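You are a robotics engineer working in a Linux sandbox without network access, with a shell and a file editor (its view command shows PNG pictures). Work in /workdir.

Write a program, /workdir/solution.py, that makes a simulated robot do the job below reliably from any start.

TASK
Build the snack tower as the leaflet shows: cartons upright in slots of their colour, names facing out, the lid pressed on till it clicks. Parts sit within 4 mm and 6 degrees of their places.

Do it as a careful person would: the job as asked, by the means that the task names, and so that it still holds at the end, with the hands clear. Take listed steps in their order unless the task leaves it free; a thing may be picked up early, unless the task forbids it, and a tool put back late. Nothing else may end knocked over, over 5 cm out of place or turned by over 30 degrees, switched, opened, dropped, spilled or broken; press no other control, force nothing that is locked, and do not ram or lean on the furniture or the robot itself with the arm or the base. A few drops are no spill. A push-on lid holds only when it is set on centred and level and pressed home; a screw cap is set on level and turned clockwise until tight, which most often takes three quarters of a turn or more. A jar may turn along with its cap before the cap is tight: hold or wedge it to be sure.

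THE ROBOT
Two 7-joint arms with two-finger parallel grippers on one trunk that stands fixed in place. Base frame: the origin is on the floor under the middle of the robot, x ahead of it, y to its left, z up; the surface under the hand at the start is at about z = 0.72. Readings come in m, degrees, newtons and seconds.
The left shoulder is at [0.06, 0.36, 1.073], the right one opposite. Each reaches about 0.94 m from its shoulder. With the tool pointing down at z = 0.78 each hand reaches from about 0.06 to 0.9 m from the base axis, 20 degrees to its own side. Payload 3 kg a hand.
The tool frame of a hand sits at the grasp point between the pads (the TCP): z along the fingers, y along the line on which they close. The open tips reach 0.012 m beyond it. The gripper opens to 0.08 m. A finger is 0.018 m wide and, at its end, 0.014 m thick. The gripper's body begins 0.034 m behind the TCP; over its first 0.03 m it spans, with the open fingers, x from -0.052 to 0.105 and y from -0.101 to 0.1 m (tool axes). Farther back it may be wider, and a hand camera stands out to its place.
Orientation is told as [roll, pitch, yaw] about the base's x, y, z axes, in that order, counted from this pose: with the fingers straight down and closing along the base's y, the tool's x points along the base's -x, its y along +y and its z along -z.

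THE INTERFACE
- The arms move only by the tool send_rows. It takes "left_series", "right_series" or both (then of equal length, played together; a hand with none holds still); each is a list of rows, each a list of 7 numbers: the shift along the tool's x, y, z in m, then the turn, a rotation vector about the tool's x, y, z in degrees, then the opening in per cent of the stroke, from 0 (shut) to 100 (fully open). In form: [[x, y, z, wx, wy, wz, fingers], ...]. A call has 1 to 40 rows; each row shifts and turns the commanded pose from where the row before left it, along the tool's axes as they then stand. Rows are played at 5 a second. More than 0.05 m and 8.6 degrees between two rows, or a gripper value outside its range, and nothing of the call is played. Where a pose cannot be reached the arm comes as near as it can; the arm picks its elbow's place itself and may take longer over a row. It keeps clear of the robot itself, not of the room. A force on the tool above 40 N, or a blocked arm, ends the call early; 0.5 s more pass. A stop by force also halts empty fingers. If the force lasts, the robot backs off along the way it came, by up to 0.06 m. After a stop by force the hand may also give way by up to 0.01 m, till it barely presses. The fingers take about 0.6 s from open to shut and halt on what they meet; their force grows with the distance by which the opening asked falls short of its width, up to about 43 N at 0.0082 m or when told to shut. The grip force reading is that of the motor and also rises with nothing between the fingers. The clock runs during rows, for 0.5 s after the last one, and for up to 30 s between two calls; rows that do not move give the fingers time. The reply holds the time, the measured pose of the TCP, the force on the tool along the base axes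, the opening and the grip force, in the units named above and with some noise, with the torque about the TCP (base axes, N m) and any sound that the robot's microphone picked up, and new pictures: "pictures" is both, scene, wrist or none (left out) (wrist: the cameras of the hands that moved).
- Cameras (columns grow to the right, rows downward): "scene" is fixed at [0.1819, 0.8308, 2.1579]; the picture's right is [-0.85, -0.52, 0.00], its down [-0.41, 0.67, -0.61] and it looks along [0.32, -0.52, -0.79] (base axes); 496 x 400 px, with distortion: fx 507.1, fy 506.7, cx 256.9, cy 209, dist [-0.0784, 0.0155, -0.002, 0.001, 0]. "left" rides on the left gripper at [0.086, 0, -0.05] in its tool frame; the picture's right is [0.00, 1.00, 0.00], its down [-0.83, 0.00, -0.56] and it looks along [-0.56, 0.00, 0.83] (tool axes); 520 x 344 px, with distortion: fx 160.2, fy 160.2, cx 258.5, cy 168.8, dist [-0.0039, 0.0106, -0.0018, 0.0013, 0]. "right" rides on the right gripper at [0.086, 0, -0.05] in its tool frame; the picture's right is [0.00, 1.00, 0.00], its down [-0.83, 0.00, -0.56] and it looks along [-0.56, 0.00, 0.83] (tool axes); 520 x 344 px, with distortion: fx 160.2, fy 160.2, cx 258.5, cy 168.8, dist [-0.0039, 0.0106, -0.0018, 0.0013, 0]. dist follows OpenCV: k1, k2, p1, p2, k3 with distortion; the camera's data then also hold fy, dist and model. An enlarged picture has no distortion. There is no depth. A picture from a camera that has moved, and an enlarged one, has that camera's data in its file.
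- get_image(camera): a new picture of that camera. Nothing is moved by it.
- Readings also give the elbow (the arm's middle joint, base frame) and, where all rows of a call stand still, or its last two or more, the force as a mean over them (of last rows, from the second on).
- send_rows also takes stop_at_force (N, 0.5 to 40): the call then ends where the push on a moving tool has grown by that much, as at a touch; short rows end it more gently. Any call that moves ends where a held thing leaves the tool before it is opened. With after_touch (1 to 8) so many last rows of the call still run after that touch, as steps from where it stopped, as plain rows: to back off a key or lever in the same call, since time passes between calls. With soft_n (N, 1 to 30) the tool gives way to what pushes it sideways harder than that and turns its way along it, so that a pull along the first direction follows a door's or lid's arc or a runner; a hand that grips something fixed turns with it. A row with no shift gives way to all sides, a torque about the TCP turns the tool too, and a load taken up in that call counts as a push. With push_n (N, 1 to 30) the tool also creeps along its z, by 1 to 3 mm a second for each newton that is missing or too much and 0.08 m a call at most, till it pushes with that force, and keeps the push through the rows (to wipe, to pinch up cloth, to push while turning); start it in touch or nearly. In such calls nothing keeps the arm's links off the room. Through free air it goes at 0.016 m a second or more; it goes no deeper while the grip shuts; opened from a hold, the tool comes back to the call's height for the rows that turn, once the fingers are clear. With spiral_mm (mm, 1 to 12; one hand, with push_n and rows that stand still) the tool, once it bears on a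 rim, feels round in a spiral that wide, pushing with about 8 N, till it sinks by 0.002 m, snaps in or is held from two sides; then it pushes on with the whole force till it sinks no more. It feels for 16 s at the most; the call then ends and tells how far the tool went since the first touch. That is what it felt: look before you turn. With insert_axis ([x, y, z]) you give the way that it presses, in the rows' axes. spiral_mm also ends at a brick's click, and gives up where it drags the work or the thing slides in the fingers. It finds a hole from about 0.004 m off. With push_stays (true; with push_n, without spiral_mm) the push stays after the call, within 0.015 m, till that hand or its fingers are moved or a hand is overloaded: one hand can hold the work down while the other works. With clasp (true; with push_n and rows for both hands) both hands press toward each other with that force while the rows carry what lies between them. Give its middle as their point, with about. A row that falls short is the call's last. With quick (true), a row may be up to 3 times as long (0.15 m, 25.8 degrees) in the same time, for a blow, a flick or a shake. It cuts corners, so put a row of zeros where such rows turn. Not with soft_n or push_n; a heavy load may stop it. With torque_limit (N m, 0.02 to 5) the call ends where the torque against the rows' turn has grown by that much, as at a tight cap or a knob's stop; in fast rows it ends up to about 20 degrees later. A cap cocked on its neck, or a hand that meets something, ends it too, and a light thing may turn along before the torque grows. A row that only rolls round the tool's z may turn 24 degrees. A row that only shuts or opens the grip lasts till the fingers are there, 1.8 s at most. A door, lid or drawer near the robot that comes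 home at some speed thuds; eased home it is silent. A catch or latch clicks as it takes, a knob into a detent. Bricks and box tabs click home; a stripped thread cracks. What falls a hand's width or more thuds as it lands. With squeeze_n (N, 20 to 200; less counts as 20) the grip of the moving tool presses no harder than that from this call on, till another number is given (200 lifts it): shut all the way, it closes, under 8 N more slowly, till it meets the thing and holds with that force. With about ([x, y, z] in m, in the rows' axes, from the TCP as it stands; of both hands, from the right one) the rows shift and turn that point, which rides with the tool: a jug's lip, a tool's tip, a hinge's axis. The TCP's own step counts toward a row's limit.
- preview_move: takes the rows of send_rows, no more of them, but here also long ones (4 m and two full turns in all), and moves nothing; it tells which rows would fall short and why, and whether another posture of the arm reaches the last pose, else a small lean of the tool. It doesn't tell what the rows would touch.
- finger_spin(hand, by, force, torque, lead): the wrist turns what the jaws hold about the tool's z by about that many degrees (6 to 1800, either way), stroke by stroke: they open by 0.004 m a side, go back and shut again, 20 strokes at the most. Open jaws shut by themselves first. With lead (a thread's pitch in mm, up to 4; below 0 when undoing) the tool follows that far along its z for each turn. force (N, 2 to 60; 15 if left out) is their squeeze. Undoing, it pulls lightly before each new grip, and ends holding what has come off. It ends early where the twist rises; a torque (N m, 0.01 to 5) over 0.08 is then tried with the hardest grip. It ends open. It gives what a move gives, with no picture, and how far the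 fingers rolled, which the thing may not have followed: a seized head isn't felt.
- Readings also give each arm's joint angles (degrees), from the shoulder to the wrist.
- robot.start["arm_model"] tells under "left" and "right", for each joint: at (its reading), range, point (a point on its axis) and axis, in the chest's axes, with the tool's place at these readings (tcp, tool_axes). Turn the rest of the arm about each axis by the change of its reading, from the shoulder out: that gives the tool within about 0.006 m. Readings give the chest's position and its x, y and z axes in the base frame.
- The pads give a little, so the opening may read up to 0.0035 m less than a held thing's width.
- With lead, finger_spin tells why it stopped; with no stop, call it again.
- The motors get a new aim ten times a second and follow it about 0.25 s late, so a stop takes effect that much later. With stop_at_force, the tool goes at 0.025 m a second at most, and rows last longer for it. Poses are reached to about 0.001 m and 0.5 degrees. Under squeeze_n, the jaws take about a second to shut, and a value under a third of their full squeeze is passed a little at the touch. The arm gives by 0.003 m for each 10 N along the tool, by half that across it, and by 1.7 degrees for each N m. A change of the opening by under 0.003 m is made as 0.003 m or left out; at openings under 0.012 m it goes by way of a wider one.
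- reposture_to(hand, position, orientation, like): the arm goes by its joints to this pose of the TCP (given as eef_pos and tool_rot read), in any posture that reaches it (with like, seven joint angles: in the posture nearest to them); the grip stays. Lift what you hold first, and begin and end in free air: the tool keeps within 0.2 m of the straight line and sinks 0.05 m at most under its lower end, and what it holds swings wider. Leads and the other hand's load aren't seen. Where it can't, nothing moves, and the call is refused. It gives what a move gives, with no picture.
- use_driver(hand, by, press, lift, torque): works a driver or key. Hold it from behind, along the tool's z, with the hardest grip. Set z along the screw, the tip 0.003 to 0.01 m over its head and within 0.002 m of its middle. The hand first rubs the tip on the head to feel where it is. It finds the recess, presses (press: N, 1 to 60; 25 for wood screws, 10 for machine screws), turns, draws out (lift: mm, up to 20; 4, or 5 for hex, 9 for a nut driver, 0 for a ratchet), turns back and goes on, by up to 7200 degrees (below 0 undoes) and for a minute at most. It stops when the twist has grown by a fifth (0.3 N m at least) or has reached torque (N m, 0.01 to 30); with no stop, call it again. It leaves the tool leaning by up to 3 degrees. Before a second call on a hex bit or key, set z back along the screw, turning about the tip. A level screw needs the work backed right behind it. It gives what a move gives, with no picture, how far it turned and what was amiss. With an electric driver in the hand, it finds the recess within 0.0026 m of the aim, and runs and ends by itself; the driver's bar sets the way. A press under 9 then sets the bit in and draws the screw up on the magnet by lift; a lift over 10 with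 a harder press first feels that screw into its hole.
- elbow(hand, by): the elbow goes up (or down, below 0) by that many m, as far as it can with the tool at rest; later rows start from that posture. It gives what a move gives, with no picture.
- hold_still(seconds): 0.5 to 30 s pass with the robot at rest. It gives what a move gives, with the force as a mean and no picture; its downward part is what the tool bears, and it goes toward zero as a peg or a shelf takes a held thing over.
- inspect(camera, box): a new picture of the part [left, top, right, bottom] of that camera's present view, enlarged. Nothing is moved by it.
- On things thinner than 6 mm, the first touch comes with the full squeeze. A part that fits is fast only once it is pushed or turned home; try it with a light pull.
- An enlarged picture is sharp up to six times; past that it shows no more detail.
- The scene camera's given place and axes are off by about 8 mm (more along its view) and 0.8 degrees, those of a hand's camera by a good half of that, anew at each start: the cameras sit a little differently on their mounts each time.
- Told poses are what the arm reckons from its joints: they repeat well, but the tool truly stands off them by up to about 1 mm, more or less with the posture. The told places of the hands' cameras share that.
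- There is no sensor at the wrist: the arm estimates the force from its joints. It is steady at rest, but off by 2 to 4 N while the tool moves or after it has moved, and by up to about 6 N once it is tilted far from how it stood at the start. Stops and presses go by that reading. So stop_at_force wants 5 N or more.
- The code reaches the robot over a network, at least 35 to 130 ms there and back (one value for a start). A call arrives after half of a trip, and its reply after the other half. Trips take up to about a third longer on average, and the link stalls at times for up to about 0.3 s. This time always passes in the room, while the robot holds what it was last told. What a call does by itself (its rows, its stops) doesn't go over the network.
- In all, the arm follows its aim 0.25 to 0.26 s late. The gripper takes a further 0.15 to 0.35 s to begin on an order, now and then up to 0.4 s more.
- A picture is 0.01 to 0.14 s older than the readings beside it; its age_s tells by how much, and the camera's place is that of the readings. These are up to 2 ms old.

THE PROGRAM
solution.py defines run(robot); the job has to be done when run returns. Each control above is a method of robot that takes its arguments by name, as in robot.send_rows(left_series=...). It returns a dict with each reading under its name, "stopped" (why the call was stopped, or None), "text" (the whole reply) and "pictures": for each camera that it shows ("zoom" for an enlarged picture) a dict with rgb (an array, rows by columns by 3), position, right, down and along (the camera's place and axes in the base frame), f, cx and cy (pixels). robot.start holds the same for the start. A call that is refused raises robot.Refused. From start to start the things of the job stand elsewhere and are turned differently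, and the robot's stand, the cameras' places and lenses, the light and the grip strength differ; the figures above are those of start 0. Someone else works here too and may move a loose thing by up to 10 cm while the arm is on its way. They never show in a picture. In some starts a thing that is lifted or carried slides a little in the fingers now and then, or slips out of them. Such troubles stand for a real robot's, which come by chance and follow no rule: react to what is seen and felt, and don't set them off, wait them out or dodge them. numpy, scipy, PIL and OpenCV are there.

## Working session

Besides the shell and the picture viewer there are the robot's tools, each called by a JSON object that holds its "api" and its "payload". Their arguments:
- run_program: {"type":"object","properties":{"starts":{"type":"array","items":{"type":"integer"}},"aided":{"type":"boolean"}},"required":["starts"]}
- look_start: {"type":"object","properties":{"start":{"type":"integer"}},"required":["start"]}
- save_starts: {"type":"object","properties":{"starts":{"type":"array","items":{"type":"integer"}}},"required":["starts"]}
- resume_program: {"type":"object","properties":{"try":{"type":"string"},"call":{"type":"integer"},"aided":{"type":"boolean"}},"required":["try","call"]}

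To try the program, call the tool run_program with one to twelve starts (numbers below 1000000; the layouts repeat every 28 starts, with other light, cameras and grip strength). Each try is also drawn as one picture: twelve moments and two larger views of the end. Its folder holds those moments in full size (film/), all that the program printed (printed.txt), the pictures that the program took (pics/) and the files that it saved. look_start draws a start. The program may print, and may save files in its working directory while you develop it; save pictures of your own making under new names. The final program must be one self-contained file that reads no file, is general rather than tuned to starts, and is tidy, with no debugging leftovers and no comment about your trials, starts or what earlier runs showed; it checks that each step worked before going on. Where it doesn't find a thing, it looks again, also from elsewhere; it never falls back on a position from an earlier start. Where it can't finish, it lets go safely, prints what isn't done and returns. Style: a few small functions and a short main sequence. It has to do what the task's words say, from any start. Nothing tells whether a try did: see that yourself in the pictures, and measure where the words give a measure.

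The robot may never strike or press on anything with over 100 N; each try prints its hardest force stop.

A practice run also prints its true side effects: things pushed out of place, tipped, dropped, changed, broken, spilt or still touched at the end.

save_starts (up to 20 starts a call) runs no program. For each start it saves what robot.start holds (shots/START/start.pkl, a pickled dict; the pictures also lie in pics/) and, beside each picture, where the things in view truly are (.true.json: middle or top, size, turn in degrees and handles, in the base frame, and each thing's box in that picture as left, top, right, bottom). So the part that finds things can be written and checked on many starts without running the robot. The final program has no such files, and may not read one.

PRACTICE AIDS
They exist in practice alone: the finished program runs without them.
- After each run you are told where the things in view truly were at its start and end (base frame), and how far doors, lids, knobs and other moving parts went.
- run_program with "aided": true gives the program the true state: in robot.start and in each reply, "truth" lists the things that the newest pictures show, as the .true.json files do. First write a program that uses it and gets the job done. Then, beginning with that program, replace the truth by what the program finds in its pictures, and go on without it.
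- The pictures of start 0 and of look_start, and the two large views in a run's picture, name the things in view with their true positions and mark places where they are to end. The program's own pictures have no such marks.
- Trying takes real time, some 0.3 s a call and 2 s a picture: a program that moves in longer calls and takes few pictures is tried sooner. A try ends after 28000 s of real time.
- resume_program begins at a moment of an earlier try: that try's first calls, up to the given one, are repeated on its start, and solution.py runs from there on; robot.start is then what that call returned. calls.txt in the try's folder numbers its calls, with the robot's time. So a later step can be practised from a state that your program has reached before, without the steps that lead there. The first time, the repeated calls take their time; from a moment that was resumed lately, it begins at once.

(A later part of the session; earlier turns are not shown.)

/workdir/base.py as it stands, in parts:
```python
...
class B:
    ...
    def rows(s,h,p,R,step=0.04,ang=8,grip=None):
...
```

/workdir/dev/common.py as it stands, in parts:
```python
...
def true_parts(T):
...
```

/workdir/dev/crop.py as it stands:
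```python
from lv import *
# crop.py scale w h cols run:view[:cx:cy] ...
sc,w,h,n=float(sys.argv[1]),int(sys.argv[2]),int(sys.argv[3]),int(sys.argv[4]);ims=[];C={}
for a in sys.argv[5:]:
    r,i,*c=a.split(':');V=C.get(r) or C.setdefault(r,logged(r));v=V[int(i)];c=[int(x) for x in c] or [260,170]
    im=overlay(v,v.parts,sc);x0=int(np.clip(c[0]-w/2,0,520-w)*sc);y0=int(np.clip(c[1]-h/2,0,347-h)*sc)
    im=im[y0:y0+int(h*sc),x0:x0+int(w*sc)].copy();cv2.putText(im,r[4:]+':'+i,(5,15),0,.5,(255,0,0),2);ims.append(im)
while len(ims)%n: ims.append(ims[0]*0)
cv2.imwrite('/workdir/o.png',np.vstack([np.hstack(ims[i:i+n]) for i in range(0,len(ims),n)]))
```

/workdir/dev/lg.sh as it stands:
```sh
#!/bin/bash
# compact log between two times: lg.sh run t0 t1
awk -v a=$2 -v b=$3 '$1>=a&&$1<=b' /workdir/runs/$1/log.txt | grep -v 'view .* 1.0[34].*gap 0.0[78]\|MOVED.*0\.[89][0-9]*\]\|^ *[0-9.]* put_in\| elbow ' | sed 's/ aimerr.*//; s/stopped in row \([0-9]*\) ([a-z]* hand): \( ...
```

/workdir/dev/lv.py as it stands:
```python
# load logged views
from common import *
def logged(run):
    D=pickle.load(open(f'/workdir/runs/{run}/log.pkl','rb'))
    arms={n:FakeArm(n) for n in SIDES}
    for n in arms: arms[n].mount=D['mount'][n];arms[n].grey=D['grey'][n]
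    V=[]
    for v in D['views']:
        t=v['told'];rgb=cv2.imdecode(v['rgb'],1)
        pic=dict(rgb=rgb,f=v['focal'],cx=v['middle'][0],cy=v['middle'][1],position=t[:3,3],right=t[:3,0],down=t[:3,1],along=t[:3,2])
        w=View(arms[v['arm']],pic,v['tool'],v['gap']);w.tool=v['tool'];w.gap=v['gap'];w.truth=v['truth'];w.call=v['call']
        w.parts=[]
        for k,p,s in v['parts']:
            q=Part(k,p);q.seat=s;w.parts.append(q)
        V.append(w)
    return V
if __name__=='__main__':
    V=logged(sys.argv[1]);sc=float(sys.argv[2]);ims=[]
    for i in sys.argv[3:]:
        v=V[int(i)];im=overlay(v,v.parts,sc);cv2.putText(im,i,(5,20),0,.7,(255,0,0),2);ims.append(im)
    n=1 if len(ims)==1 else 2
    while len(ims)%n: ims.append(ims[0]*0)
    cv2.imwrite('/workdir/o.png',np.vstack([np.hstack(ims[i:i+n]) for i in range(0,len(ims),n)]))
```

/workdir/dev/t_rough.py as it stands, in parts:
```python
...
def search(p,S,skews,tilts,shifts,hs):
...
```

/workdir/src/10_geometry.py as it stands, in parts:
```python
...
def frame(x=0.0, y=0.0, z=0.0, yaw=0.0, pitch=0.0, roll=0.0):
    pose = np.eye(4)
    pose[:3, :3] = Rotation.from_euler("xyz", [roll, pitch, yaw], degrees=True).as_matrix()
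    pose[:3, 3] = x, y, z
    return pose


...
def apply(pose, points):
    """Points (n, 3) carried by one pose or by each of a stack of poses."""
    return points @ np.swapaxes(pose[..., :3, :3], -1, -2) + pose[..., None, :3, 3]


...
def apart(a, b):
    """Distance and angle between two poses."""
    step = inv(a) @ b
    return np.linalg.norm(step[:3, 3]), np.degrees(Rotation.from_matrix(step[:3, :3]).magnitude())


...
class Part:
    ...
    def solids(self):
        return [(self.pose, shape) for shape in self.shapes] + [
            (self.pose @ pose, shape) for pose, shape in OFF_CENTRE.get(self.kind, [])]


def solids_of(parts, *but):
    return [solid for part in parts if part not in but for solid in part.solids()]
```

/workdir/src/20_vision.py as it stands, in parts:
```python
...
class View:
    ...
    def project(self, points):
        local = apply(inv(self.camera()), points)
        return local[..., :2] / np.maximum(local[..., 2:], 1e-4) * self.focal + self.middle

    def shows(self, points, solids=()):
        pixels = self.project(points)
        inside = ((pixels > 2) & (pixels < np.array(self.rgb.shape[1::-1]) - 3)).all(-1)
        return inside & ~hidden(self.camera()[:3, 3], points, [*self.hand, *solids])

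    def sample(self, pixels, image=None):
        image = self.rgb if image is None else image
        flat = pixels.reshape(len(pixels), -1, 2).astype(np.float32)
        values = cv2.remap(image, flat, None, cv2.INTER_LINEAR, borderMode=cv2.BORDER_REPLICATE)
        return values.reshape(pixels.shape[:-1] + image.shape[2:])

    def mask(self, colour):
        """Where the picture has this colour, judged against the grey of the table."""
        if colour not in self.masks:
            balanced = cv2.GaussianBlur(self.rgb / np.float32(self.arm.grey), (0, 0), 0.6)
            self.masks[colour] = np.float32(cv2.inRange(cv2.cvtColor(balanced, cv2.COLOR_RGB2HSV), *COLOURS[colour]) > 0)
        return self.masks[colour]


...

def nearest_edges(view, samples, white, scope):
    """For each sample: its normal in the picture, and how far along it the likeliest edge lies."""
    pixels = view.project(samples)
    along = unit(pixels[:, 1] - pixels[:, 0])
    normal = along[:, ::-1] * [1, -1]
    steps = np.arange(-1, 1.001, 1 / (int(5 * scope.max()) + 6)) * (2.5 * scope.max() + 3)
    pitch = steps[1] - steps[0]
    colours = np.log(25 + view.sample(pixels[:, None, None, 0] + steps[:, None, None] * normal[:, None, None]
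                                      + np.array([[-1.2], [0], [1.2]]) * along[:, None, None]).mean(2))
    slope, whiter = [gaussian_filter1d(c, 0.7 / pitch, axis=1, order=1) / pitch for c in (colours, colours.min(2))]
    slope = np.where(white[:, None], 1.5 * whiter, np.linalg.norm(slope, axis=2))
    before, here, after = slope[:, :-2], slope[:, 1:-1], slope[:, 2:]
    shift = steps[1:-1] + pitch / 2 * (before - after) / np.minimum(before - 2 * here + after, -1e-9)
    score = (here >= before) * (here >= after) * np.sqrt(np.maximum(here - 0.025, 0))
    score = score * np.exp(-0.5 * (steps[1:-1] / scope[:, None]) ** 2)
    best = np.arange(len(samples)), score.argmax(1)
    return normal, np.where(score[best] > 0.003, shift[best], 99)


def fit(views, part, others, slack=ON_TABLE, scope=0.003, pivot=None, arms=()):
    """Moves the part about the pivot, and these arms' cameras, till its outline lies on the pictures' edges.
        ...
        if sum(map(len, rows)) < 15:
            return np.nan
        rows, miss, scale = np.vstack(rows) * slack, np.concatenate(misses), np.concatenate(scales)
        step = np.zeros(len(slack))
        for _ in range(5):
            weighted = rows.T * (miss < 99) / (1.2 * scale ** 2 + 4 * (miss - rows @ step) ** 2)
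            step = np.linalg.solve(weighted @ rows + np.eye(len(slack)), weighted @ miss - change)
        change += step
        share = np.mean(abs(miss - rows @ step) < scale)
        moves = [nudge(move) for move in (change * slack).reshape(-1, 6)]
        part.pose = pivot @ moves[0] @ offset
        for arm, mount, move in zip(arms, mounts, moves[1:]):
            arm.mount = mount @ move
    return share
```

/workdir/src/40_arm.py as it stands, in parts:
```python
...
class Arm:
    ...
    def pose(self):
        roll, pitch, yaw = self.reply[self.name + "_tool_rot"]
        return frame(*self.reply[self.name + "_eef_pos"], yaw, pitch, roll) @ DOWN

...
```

View /workdir/o.png

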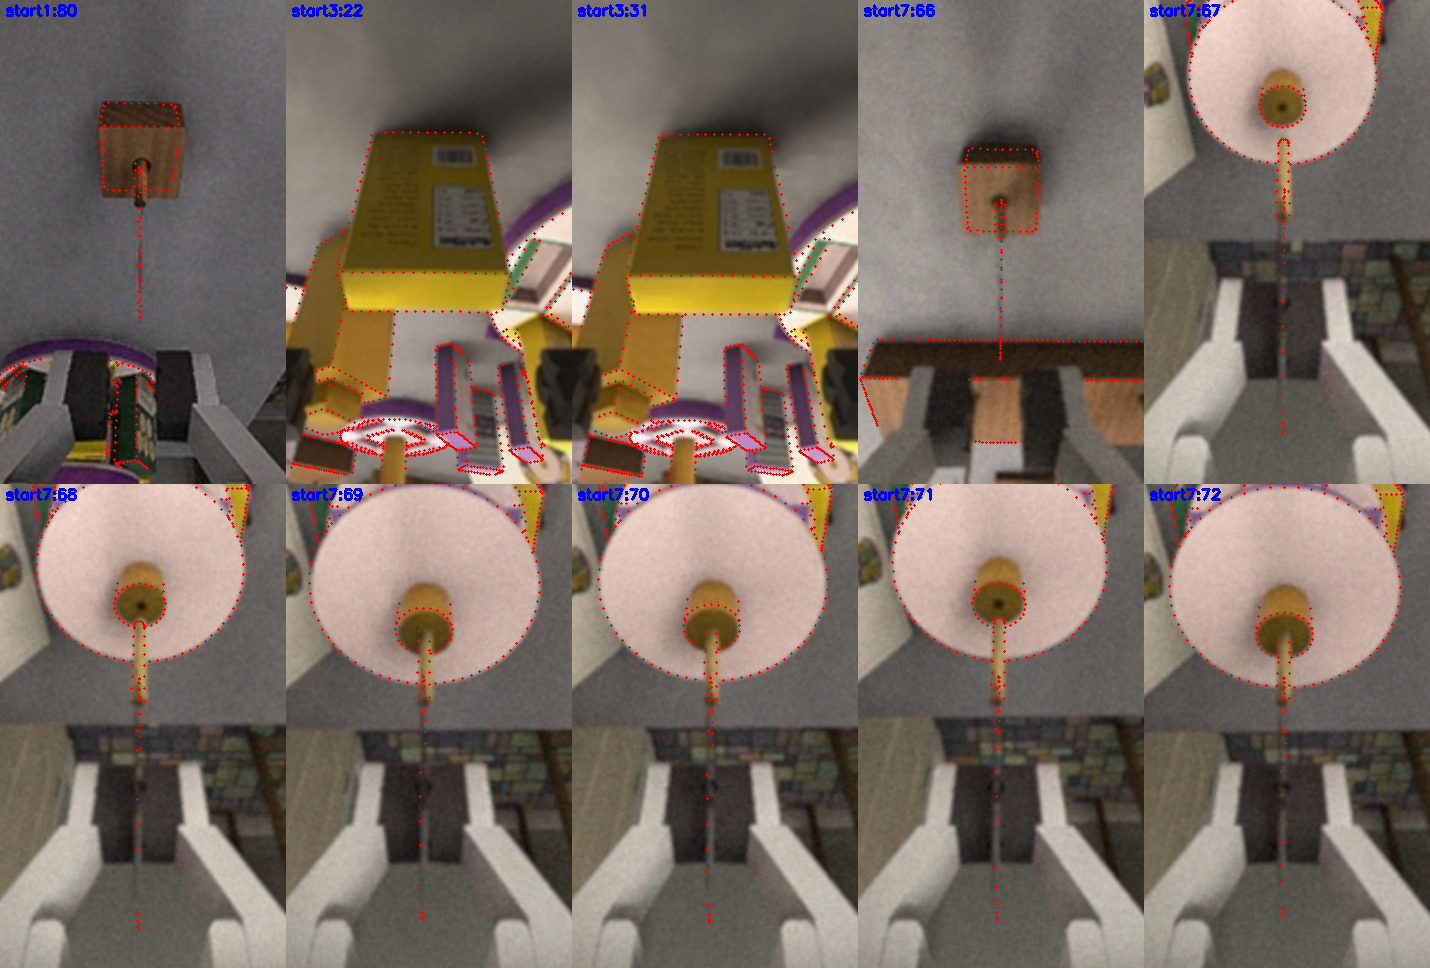

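```bash
cd /workdir/dev && cat > t_share.py <<'E'
import common,re,lv
from lv import *
cases=[]
rng=np.random.default_rng(0)
for r in ['015_start12']+['016_start%d'%s for s in(1,2,3,5,6,7)]:
    V=logged(r);L=open(f'/workdir/runs/{r}/log.txt').read().split('\n')
    for i,l in enumerate(L):
        m=re.search(r' take (\w+( tier)?) .*?\((\S+) (\S+) ',l)
        if m and m[1]!='topper':
            v=V[int(next(re.search(r'view (\d+)',x)[1] for x in L[i:] if ' view ' in x))]
            p=min([p for p in v.parts if p.kind==m[1]],key=lambda p:np.hypot(p.pose[0,3]-float(m[3]),p.pose[1,3]-float(m[4])))
            t=min([t for t in true_parts(v.truth) if t.kind==p.kind],key=lambda t:apart(t.pose,p.pose)[0])
            cases.append((r,v,p,t))
src=open('/workdir/src/20_vision.py').read();src=src[src.index('def nearest_edges'):]
for name,subs in [('base',[]),('tol1.5',[('step) < scale)','step) < 1.5*scale)')]),('off70',[('25 + view','70 + view'),('here - 0.025','here - 0.017')]),('off150',[('25 + view','150 + view'),('here - 0.025','here - 0.011')]),
    ('off70 tol1.3',[('25 + view','70 + view'),('here - 0.025','here - 0.017'),('step) < scale)','step) < 1.3*scale)')])]:
    s=src
    for a,b in subs: assert a in s;s=s.replace(a,b)
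    exec(s,common.__dict__);pos=[];neg=[];err=[];rng=np.random.default_rng(0)
    for r,v,p,t in cases:
        o=solids_of(v.parts,p);q=Part(p.kind,p.pose);pos.append(common.fit([v],q,o));err.append(np.linalg.norm((q.pose-t.pose)[:2,3])*1000)
        for k in range(3):
            a=rng.uniform(0,6.3);d=rng.uniform(.01,.06);q=Part(p.kind,frame(d*np.cos(a),d*np.sin(a))@p.pose@frame(yaw=rng.uniform(-20,20)))
            sh=common.fit([v],q,o)
            if np.linalg.norm((q.pose-t.pose)[:2,3])>.004 and sh==sh: neg.append(sh)
    print(name,len(pos),'pos',np.sort(pos)[[0,1,2,5,10,50]].round(2),'neg',np.sort(neg)[[-1,-2,-3,-6,-15,-40]].round(2),'err',np.percentile(err,[50,90,100]).round(1))
E
OMP_NUM_THREADS=1 python3 t_share.py
```

```text
base 101 pos [0.47 0.5  0.51 0.54 0.57 0.78] neg [0.85 0.69 0.65 0.61 0.54 0.43] err [0.9 1.9 2.7]
tol1.5 101 pos [0.6  0.6  0.63 0.67 0.71 0.91] neg [0.95 0.85 0.78 0.73 0.66 0.57] err [0.9 1.9 2.7]
off70 101 pos [0.49 0.5  0.51 0.56 0.6  0.8 ] neg [0.9  0.7  0.68 0.6  0.53 0.45] err [1.  1.8 2.7]
off150 101 pos [0.5  0.51 0.55 0.58 0.62 0.79] neg [0.9  0.62 0.62 0.58 0.52 0.45] err [0.9 1.8 2.7]
off70 tol1.3 101 pos [0.56 0.61 0.61 0.63 0.67 0.89] neg [1.   0.78 0.75 0.7  0.62 0.53] err [1.  1.8 2.7]
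```

```bash
cd /workdir/dev && python3 - <<'E'
s=open('t_share.py').read()
s=s[:s.index("for name,subs in")]+'''
s=src.replace('25 + view','60 + view').replace('here - 0.025','here - 0.018').replace("    return share","""    good=abs(miss - rows @ step) < 1.5*scale;R=rows[:,slack>0]/scale[:,None]
    R=R/np.linalg.norm(R,axis=1,keepdims=True)
    import scipy.linalg
    return good.mean(),scipy.linalg.eigh(R[good].T@R[good]+1e-1*np.eye(3),R.T@R+1e-1*np.eye(3),eigvals_only=True)[0]""").replace("return np.nan","return np.nan,np.nan")
exec(s,common.__dict__)
def fill(v,q,o):
    col,h,pat=MARKS[q.kind][2][0];w,d=pat[0][1][:2];d=d or w*.7;w=min(w,d) if not pat[0][1][1] else w
    pts=np.array([(x*w,y*d,SHAPES[q.kind][0][3]) for x in np.linspace(-.42,.42,7) for y in np.linspace(-.35,.35,4)])
    P=apply(q.pose,pts);sh=v.shows(P,o+q.solids());return v.sample(v.project(P),v.mask(col))[sh].mean() if sh.any() else np.nan
pos=[];neg=[]
for r,v,p,t in cases:
    o=solids_of(v.parts,p);q=Part(p.kind,p.pose);pos.append((*common.fit([v],q,o),fill(v,q,o),p.kind))
    for k in range(6):
        a=rng.uniform(0,6.3);d=rng.uniform(.008,.06);q=Part(p.kind,frame(d*np.cos(a),d*np.sin(a))@p.pose@frame(yaw=rng.uniform(-20,20)*(k%2)))
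        sh=common.fit([v],q,o)
        if np.linalg.norm((q.pose-t.pose)[:2,3])>.004 and sh[0]==sh[0]: neg.append((*sh,fill(v,q,o),p.kind,np.linalg.norm((q.pose-t.pose)[:2,3])*1000))
f=lambda x:'%.2f/%.2f/%.2f %s'%(*x[:3],x[3][0])+('%.0f'%x[4] if len(x)>4 else '')
for j in range(3): print('pos low',j,[f(x) for x in sorted(pos,key=lambda x:x[j])[:7]])
print(len(neg))
for j in range(2): print('neg high',j,[f(x) for x in sorted(neg,key=lambda x:-x[j])[:14]])
print([f(x) for x in neg if x[0]>.55 and x[1]>.25 and x[2]>.7])
'''
open('t_share2.py','w').write(s)
E
OMP_NUM_THREADS=1 python3 t_share2.py
```

```text
pos low 0 ['0.55/0.36/1.00 y', '0.64/0.47/1.00 y', '0.66/0.53/1.00 y', '0.66/0.54/1.00 y', '0.67/0.56/1.00 c', '0.68/0.51/1.00 c', '0.68/0.60/1.00 c']
pos low 1 ['0.55/0.36/1.00 y', '0.64/0.47/1.00 y', '0.84/0.50/0.72 p', '0.68/0.51/1.00 c', '0.66/0.53/1.00 y', '0.78/0.54/0.88 p', '0.66/0.54/1.00 y']
pos low 2 ['0.97/0.95/0.17 s', '0.93/0.90/0.19 s', '0.81/0.72/0.21 l', '0.98/0.98/0.25 s', '0.97/0.94/0.34 s', '0.99/0.98/0.38 l', '0.97/0.96/0.39 s']
594
neg high 0 ['0.90/0.70/0.00 p52', '0.82/0.68/0.00 p16', '0.82/0.43/0.87 y5', '0.82/0.49/0.86 g5', '0.81/0.66/0.00 p33', '0.78/0.70/0.00 y42', '0.77/0.59/0.00 y39', '0.75/0.45/0.86 y11', '0.74/0.31/0.14 y21', '0.73/0.56/0.00 y29', '0.72/0.67/0.75 p4', '0.71/0.53/0.00 y30', '0.71/0.64/0.00 g51', '0.70/0.64/0.00 g44']
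neg high 1 ['0.78/0.70/0.00 y42', '0.90/0.70/0.00 p52', '0.82/0.68/0.00 p16', '0.72/0.67/0.75 p4', '0.68/0.67/0.36 g20', '0.81/0.66/0.00 p33', '0.70/0.64/0.00 g44', '0.71/0.64/0.00 g51', '0.70/0.62/0.00 p22', '0.66/0.61/0.32 g18', '0.68/0.60/0.26 p16', '0.77/0.59/0.00 y39', '0.66/0.59/0.08 y54', '0.62/0.58/0.00 y23']
['0.58/0.37/0.77 g12', '0.62/0.41/1.00 g10', '0.72/0.67/0.75 p4', '0.56/0.43/0.94 y45', '0.59/0.49/1.00 y45', '0.56/0.41/0.78 y8', '0.82/0.43/0.87 y5', '0.75/0.45/0.86 y11', '0.64/0.46/1.00 y4', '0.59/0.36/0.89 g12', '0.62/0.35/0.98 g11', '0.60/0.35/0.79 g15', '0.57/0.36/0.75 p8', '0.57/0.49/0.75 y12', '0.82/0.49/0.86 g5', '0.64/0.42/0.71 p9', '0.67/0.46/0.86 p8', '0.57/0.38/0.86 y8']
```

```bash
cd /workdir && grep ' take yellow' runs/016_start2/log.txt | cut -c1-100; grep -h 'topper\|!call' runs/016_start[2356]/log.txt | grep -A1 'measure_load topper' | grep -v '^--' | sed 's/stopped in row \([0-9]*\) ([a-z]* hand): \(.\{12\}\).*heard/row \1 \2/' | cut -c1-130; for s in 1 2 3 5 6 7; do grep -c '!call.*stopped in' runs/016_start$s/log.txt; done | tr '\n' ' '; dev/lg.sh 016_start3 555 570; dev/lg.sh 016_start1 606 617 ; cd dev; python3 - <<'E'
from lv import *
V=logged('016_start2')
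for i in(14,15,16): print([(t['centre'],t['yaw'],t.get('tilt')) for t in V[i].truth if t['name'].startswith('yellow')])
E
```

```text
  74.0 take yellow cost 0.2 side 1 tilt 0 w20 (0.6913 0.2082 0.7200 y-2.8 t0.0) -> 2 (0.7874 0.1366 
 143.5 take yellow cost 0.2 side 1 tilt 10 w20 (0.7845 0.3166 0.7200 y124.3 t0.0) -> 1 (0.7875 0.024
 182.9 take yellow cost 0.2 side 1 tilt 0 w20 (0.6933 0.2101 0.7200 y-7.2 t0.0) -> 2 (0.7876 0.1360 
 217.2 take yellow cost 0.2 side -1 tilt 10 w52 (0.6065 0.2227 0.7200 y-0.5 t0.0) -> 0 (0.6901 0.080
 672.6     fit measure_load topper 0.78 [0.3 0.1 0.9 | 0.2 0.6 -2.2] ERR [-0.3  0.3  0.6] yaw 178 tilt 1
 675.5     fit measure_load topper 0.72 [2.5 0.0 2.5 | 0.6 -1.6 -0.2] ERR [-0.6 -0.1  3.3] yaw 178 tilt 0
 681.2     !call 339 left stopped: row 12 the force on: None F [-1.3, -0.1, 5.7] [0.756, 0.0815, 0.9961] gap 0.0013
 674.8     fit measure_load topper 0.70 [-0.1 -0.1 -0.4 | 0.1 -0.5 0.7] ERR [-1.3  0.6 -1. ] yaw -179 tilt 0
 677.8     fit measure_load topper 0.78 [0.5 -0.3 0.5 | 0.0 -1.2 0.2] ERR [-1.6  1.  -0.3] yaw -179 tilt 0
 686.3     fit put_in topper 0.58 [0.1 -0.6 -0.0 | 0.2 0.0 -1.1] ERR [ 1.1 -2.  -1.5] yaw 179 tilt 2
 568.5     fit measure_load topper 0.87 [1.7 0.3 1.0 | 0.2 -1.5 0.3] ERR [-0.4 -0.6  0.9] yaw -179 tilt 0
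 571.5     fit measure_load topper 0.88 [0.8 0.4 0.0 | 0.0 -1.0 0.6] ERR [-0.6 -1.4  0.1] yaw -179 tilt 1
 580.1     fit put_in topper 0.90 [-0.1 1.4 0.0 | 0.6 -0.0 0.3] ERR [ 0.4 -0.3 -1.5] yaw -179 tilt 2
 549.4     fit measure_load topper 0.95 [-1.1 -0.2 1.5 | -0.1 -0.3 -0.2] ERR [-1.3 -0.5  1.7] yaw -180 tilt 1
 552.2     fit measure_load topper 0.94 [-0.3 -0.3 0.2 | 0.1 -0.1 -0.9] ERR [-0.6 -0.1  0.7] yaw 179 tilt 0
 557.9     !call 285 right stopped: row 13 the force on: None F [-0.5, -1.6, 0.9] [0.7387, -0.041, 0.995] gap 0.0013
7 3 2 1 1 5 560 v76 c279 e46  measure_load purple 0.98 [-0.5 0.8 -1.4 | -0.7 0.3 -0.4] ERR [ 0.3 0.8 -1.3] yaw -1 tilt 1
 hold [-0.2 0.4 -0.7 | -0.4 0.2 -0.2] ERR [ 0.4 0.2 -0.6] yaw -1 tilt 1
 confirm small tier 0.61 [0.6 0.9 0.0 | 0.0 0.0 -0.3] ERR [-0.3 -1.4 0.5] yaw -90
564 v77 c282 e51  measure_load purple 0.93 [-0.3 1.0 -0.7 | -0.4 0.2 0.2] ERR [ 0.3 1.6 -1.2] yaw -1
 hold [-0.2 0.4 -0.7 | -0.4 0.2 0.2] ERR [ 0.2 1. -1.2] yaw -1
 confirm small tier 0.61 [0.2 2.1 0.0 | 0.0 0.0 -0.1] ERR [-0.7 -3.6 0.5] yaw -90
607 v78 c320 e15  measure_load lid 0.70 [0.3 0.3 0.6 | -0.1 -1.3 -0.1] ERR [ 0.4 -0.7 0.9] yaw 90 tilt 1
 hold [0.3 0.3 0.4 | -0.1 -0.8 -0.0] ERR [ 0.4 -0.8 0.7] yaw 90 tilt 1
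 press call 323
 !call 326 left None heard: snap F [0.2, -1.0, 1.5] [0.7327, 0.001, 0.924] gap 0.03
616 v79 c328 e15  put_in lid 0.74 [-0.7 0.3 0.8 | 0.0 0.0 0.1] ERR [ 0.9 0.3 -0.2] yaw 90
 take topper cost 0.4 side -1 tilt 10 w2 (0.6758 -0.2960 0.7260 y91.7 t0.7) -> 0 (0.7333 0.0009 0.9040 y53.0 t0.0) call 32
[([0.691, 0.209, 0.764], -2.0, 0), ([0.607, 0.223, 0.764], -1.0, 0), ([0.784, 0.317, 0.764], 124.0, 0)]
[([0.694, 0.21, 0.764], -4.0, 1), ([0.607, 0.223, 0.764], -1.0, 0), ([0.784, 0.317, 0.764], 124.0, 0)]
[([0.694, 0.21, 0.764], -4.0, 0), ([0.607, 0.223, 0.764], -1.0, 0), ([0.784, 0.317, 0.764], 124.0, 0)]
```

```bash
cd /workdir/dev && python3 crop.py 3.4 200 230 2 016_start3:76:260:130 016_start3:77:260:150
```

```text
(no output)
```

View /workdir/o.png

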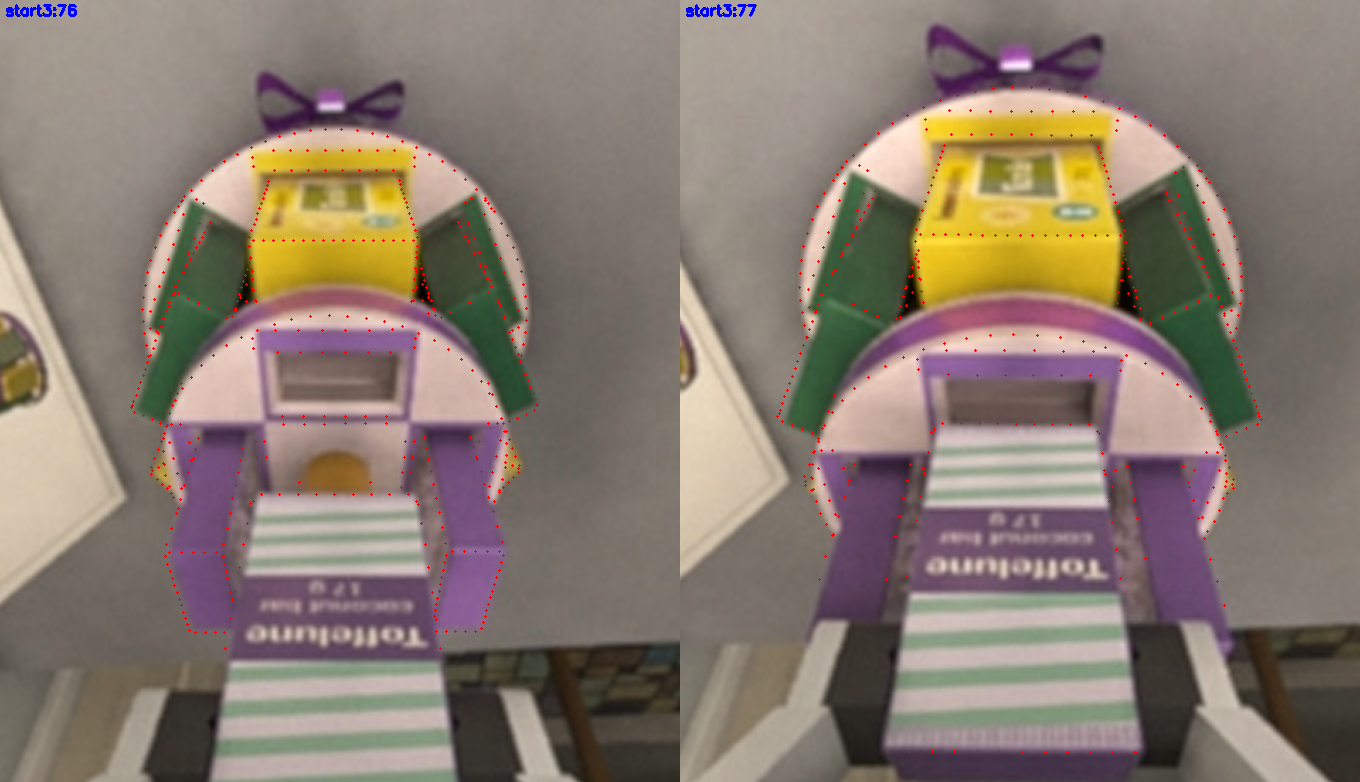

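```bash
cd /workdir && cat > solution.py <<'E'
import time,cv2,numpy as np
def run(robot):
    for i,b in enumerate(([0,0,520,344],[120,20,400,300],[160,40,360,300],[130,86,390,258])):
        t=time.time();p=robot.inspect(camera='right',box=b)['pictures']['zoom'];print(b,p['rgb'].shape,p['f'],p['cx'],p['cy'],np.round(p['along'],3),round(time.time()-t,1))
        cv2.imwrite(f'z{i}.png',p['rgb'][...,::-1])
E
grep 'view 77' runs/016_start3/log.txt | cut -c1-60
```

```text
 564.5   view 77 call 282 right (0.7533 -0.1364 0.9122 y85.5
```

{"api": "run_program", "payload": {"starts": [3], "aided": true}}

```text
start 3: the program ran to its end; ended at 0 s after 4 calls; force stops 0; side effects: none; picture: runs/020_start3/film.png
truly, at the start (base frame, m): large round tier middle [0.755, -0.103, 0.731], turned -3.0 degrees; yellow wafer carton middle [0.577, 0.124, 0.764], turned -70.0 degrees; green cracker carton middle [0.649, 0.103, 0.764], turned 68.0 degrees; yellow wafer carton middle [0.802, 0.049, 0.764], turned -63.0 degrees; green cracker carton middle [0.583, 0.05, 0.764], turned 101.0 degrees; yellow wafer carton middle [0.599, -0.109, 0.764], turned 38.0 degrees; green cracker carton middle [0.894, 0.102, 0.764], turned 62.0 degrees; gold square column middle [0.609, -0.19, 0.771], turned -107.0 degrees; small round tier middle [0.79, -0.41, 0.762], turned 165.0 degrees; purple sweet carton middle [0.807, -0.241, 0.755], turned -22.0 degrees; purple sweet carton middle [0.741, -0.253, 0.755], turned -25.0 degrees; purple sweet carton middle [0.669, -0.428, 0.755], turned -46.0 degrees; purple sweet carton middle [0.809, -0.298, 0.755], turned -166.0 degrees; pink thank-you topper middle [0.626, -0.395, 0.78], turned -90.0 degrees; round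 lid with gold knob middle [0.607, -0.288, 0.738], turned -90.0 degrees; banknote on a skewer middle [0.542, -0.595, 0.849], turned -90.0 degrees
truly, at the end (base frame, m): large round tier middle [0.755, -0.103, 0.731], turned -3.0 degrees; yellow wafer carton middle [0.577, 0.124, 0.764], turned -70.0 degrees; green cracker carton middle [0.649, 0.103, 0.764], turned 68.0 degrees; yellow wafer carton middle [0.802, 0.049, 0.764], turned -63.0 degrees; green cracker carton middle [0.583, 0.05, 0.764], turned 101.0 degrees; yellow wafer carton middle [0.599, -0.109, 0.764], turned 38.0 degrees; green cracker carton middle [0.894, 0.102, 0.764], turned 62.0 degrees; gold square column middle [0.609, -0.19, 0.771], turned -107.0 degrees; small round tier middle [0.79, -0.41, 0.762], turned 165.0 degrees; purple sweet carton middle [0.807, -0.241, 0.755], turned -22.0 degrees; purple sweet carton middle [0.741, -0.253, 0.755], turned -25.0 degrees; purple sweet carton middle [0.669, -0.428, 0.755], turned -46.0 degrees; purple sweet carton middle [0.809, -0.298, 0.755], turned -166.0 degrees; pink thank-you topper middle [0.626, -0.395, 0.78], turned -90.0 degrees; round lid with gold knob middle [0.607, -0.288, 0.738], turned -90.0 degrees; banknote on a skewer middle [0.542, -0.595, 0.849], turned -90.0 degrees
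[0, 0, 520, 344] (347, 520, 3) 162.9 259.8 169.2 [ 0.561 -0.001 -0.828] 0.5
[120, 20, 400, 300] (347, 520, 3) 199.2 258.6 183.2 [ 0.561 -0.001 -0.828] 0.4
[160, 40, 360, 300] (347, 520, 3) 214.1 258.3 170.9 [ 0.561 -0.001 -0.828] 0.4
[130, 86, 390, 258] (347, 520, 3) 321.1 257.7 166.3 [ 0.561 -0.001 -0.828] 0.4
```

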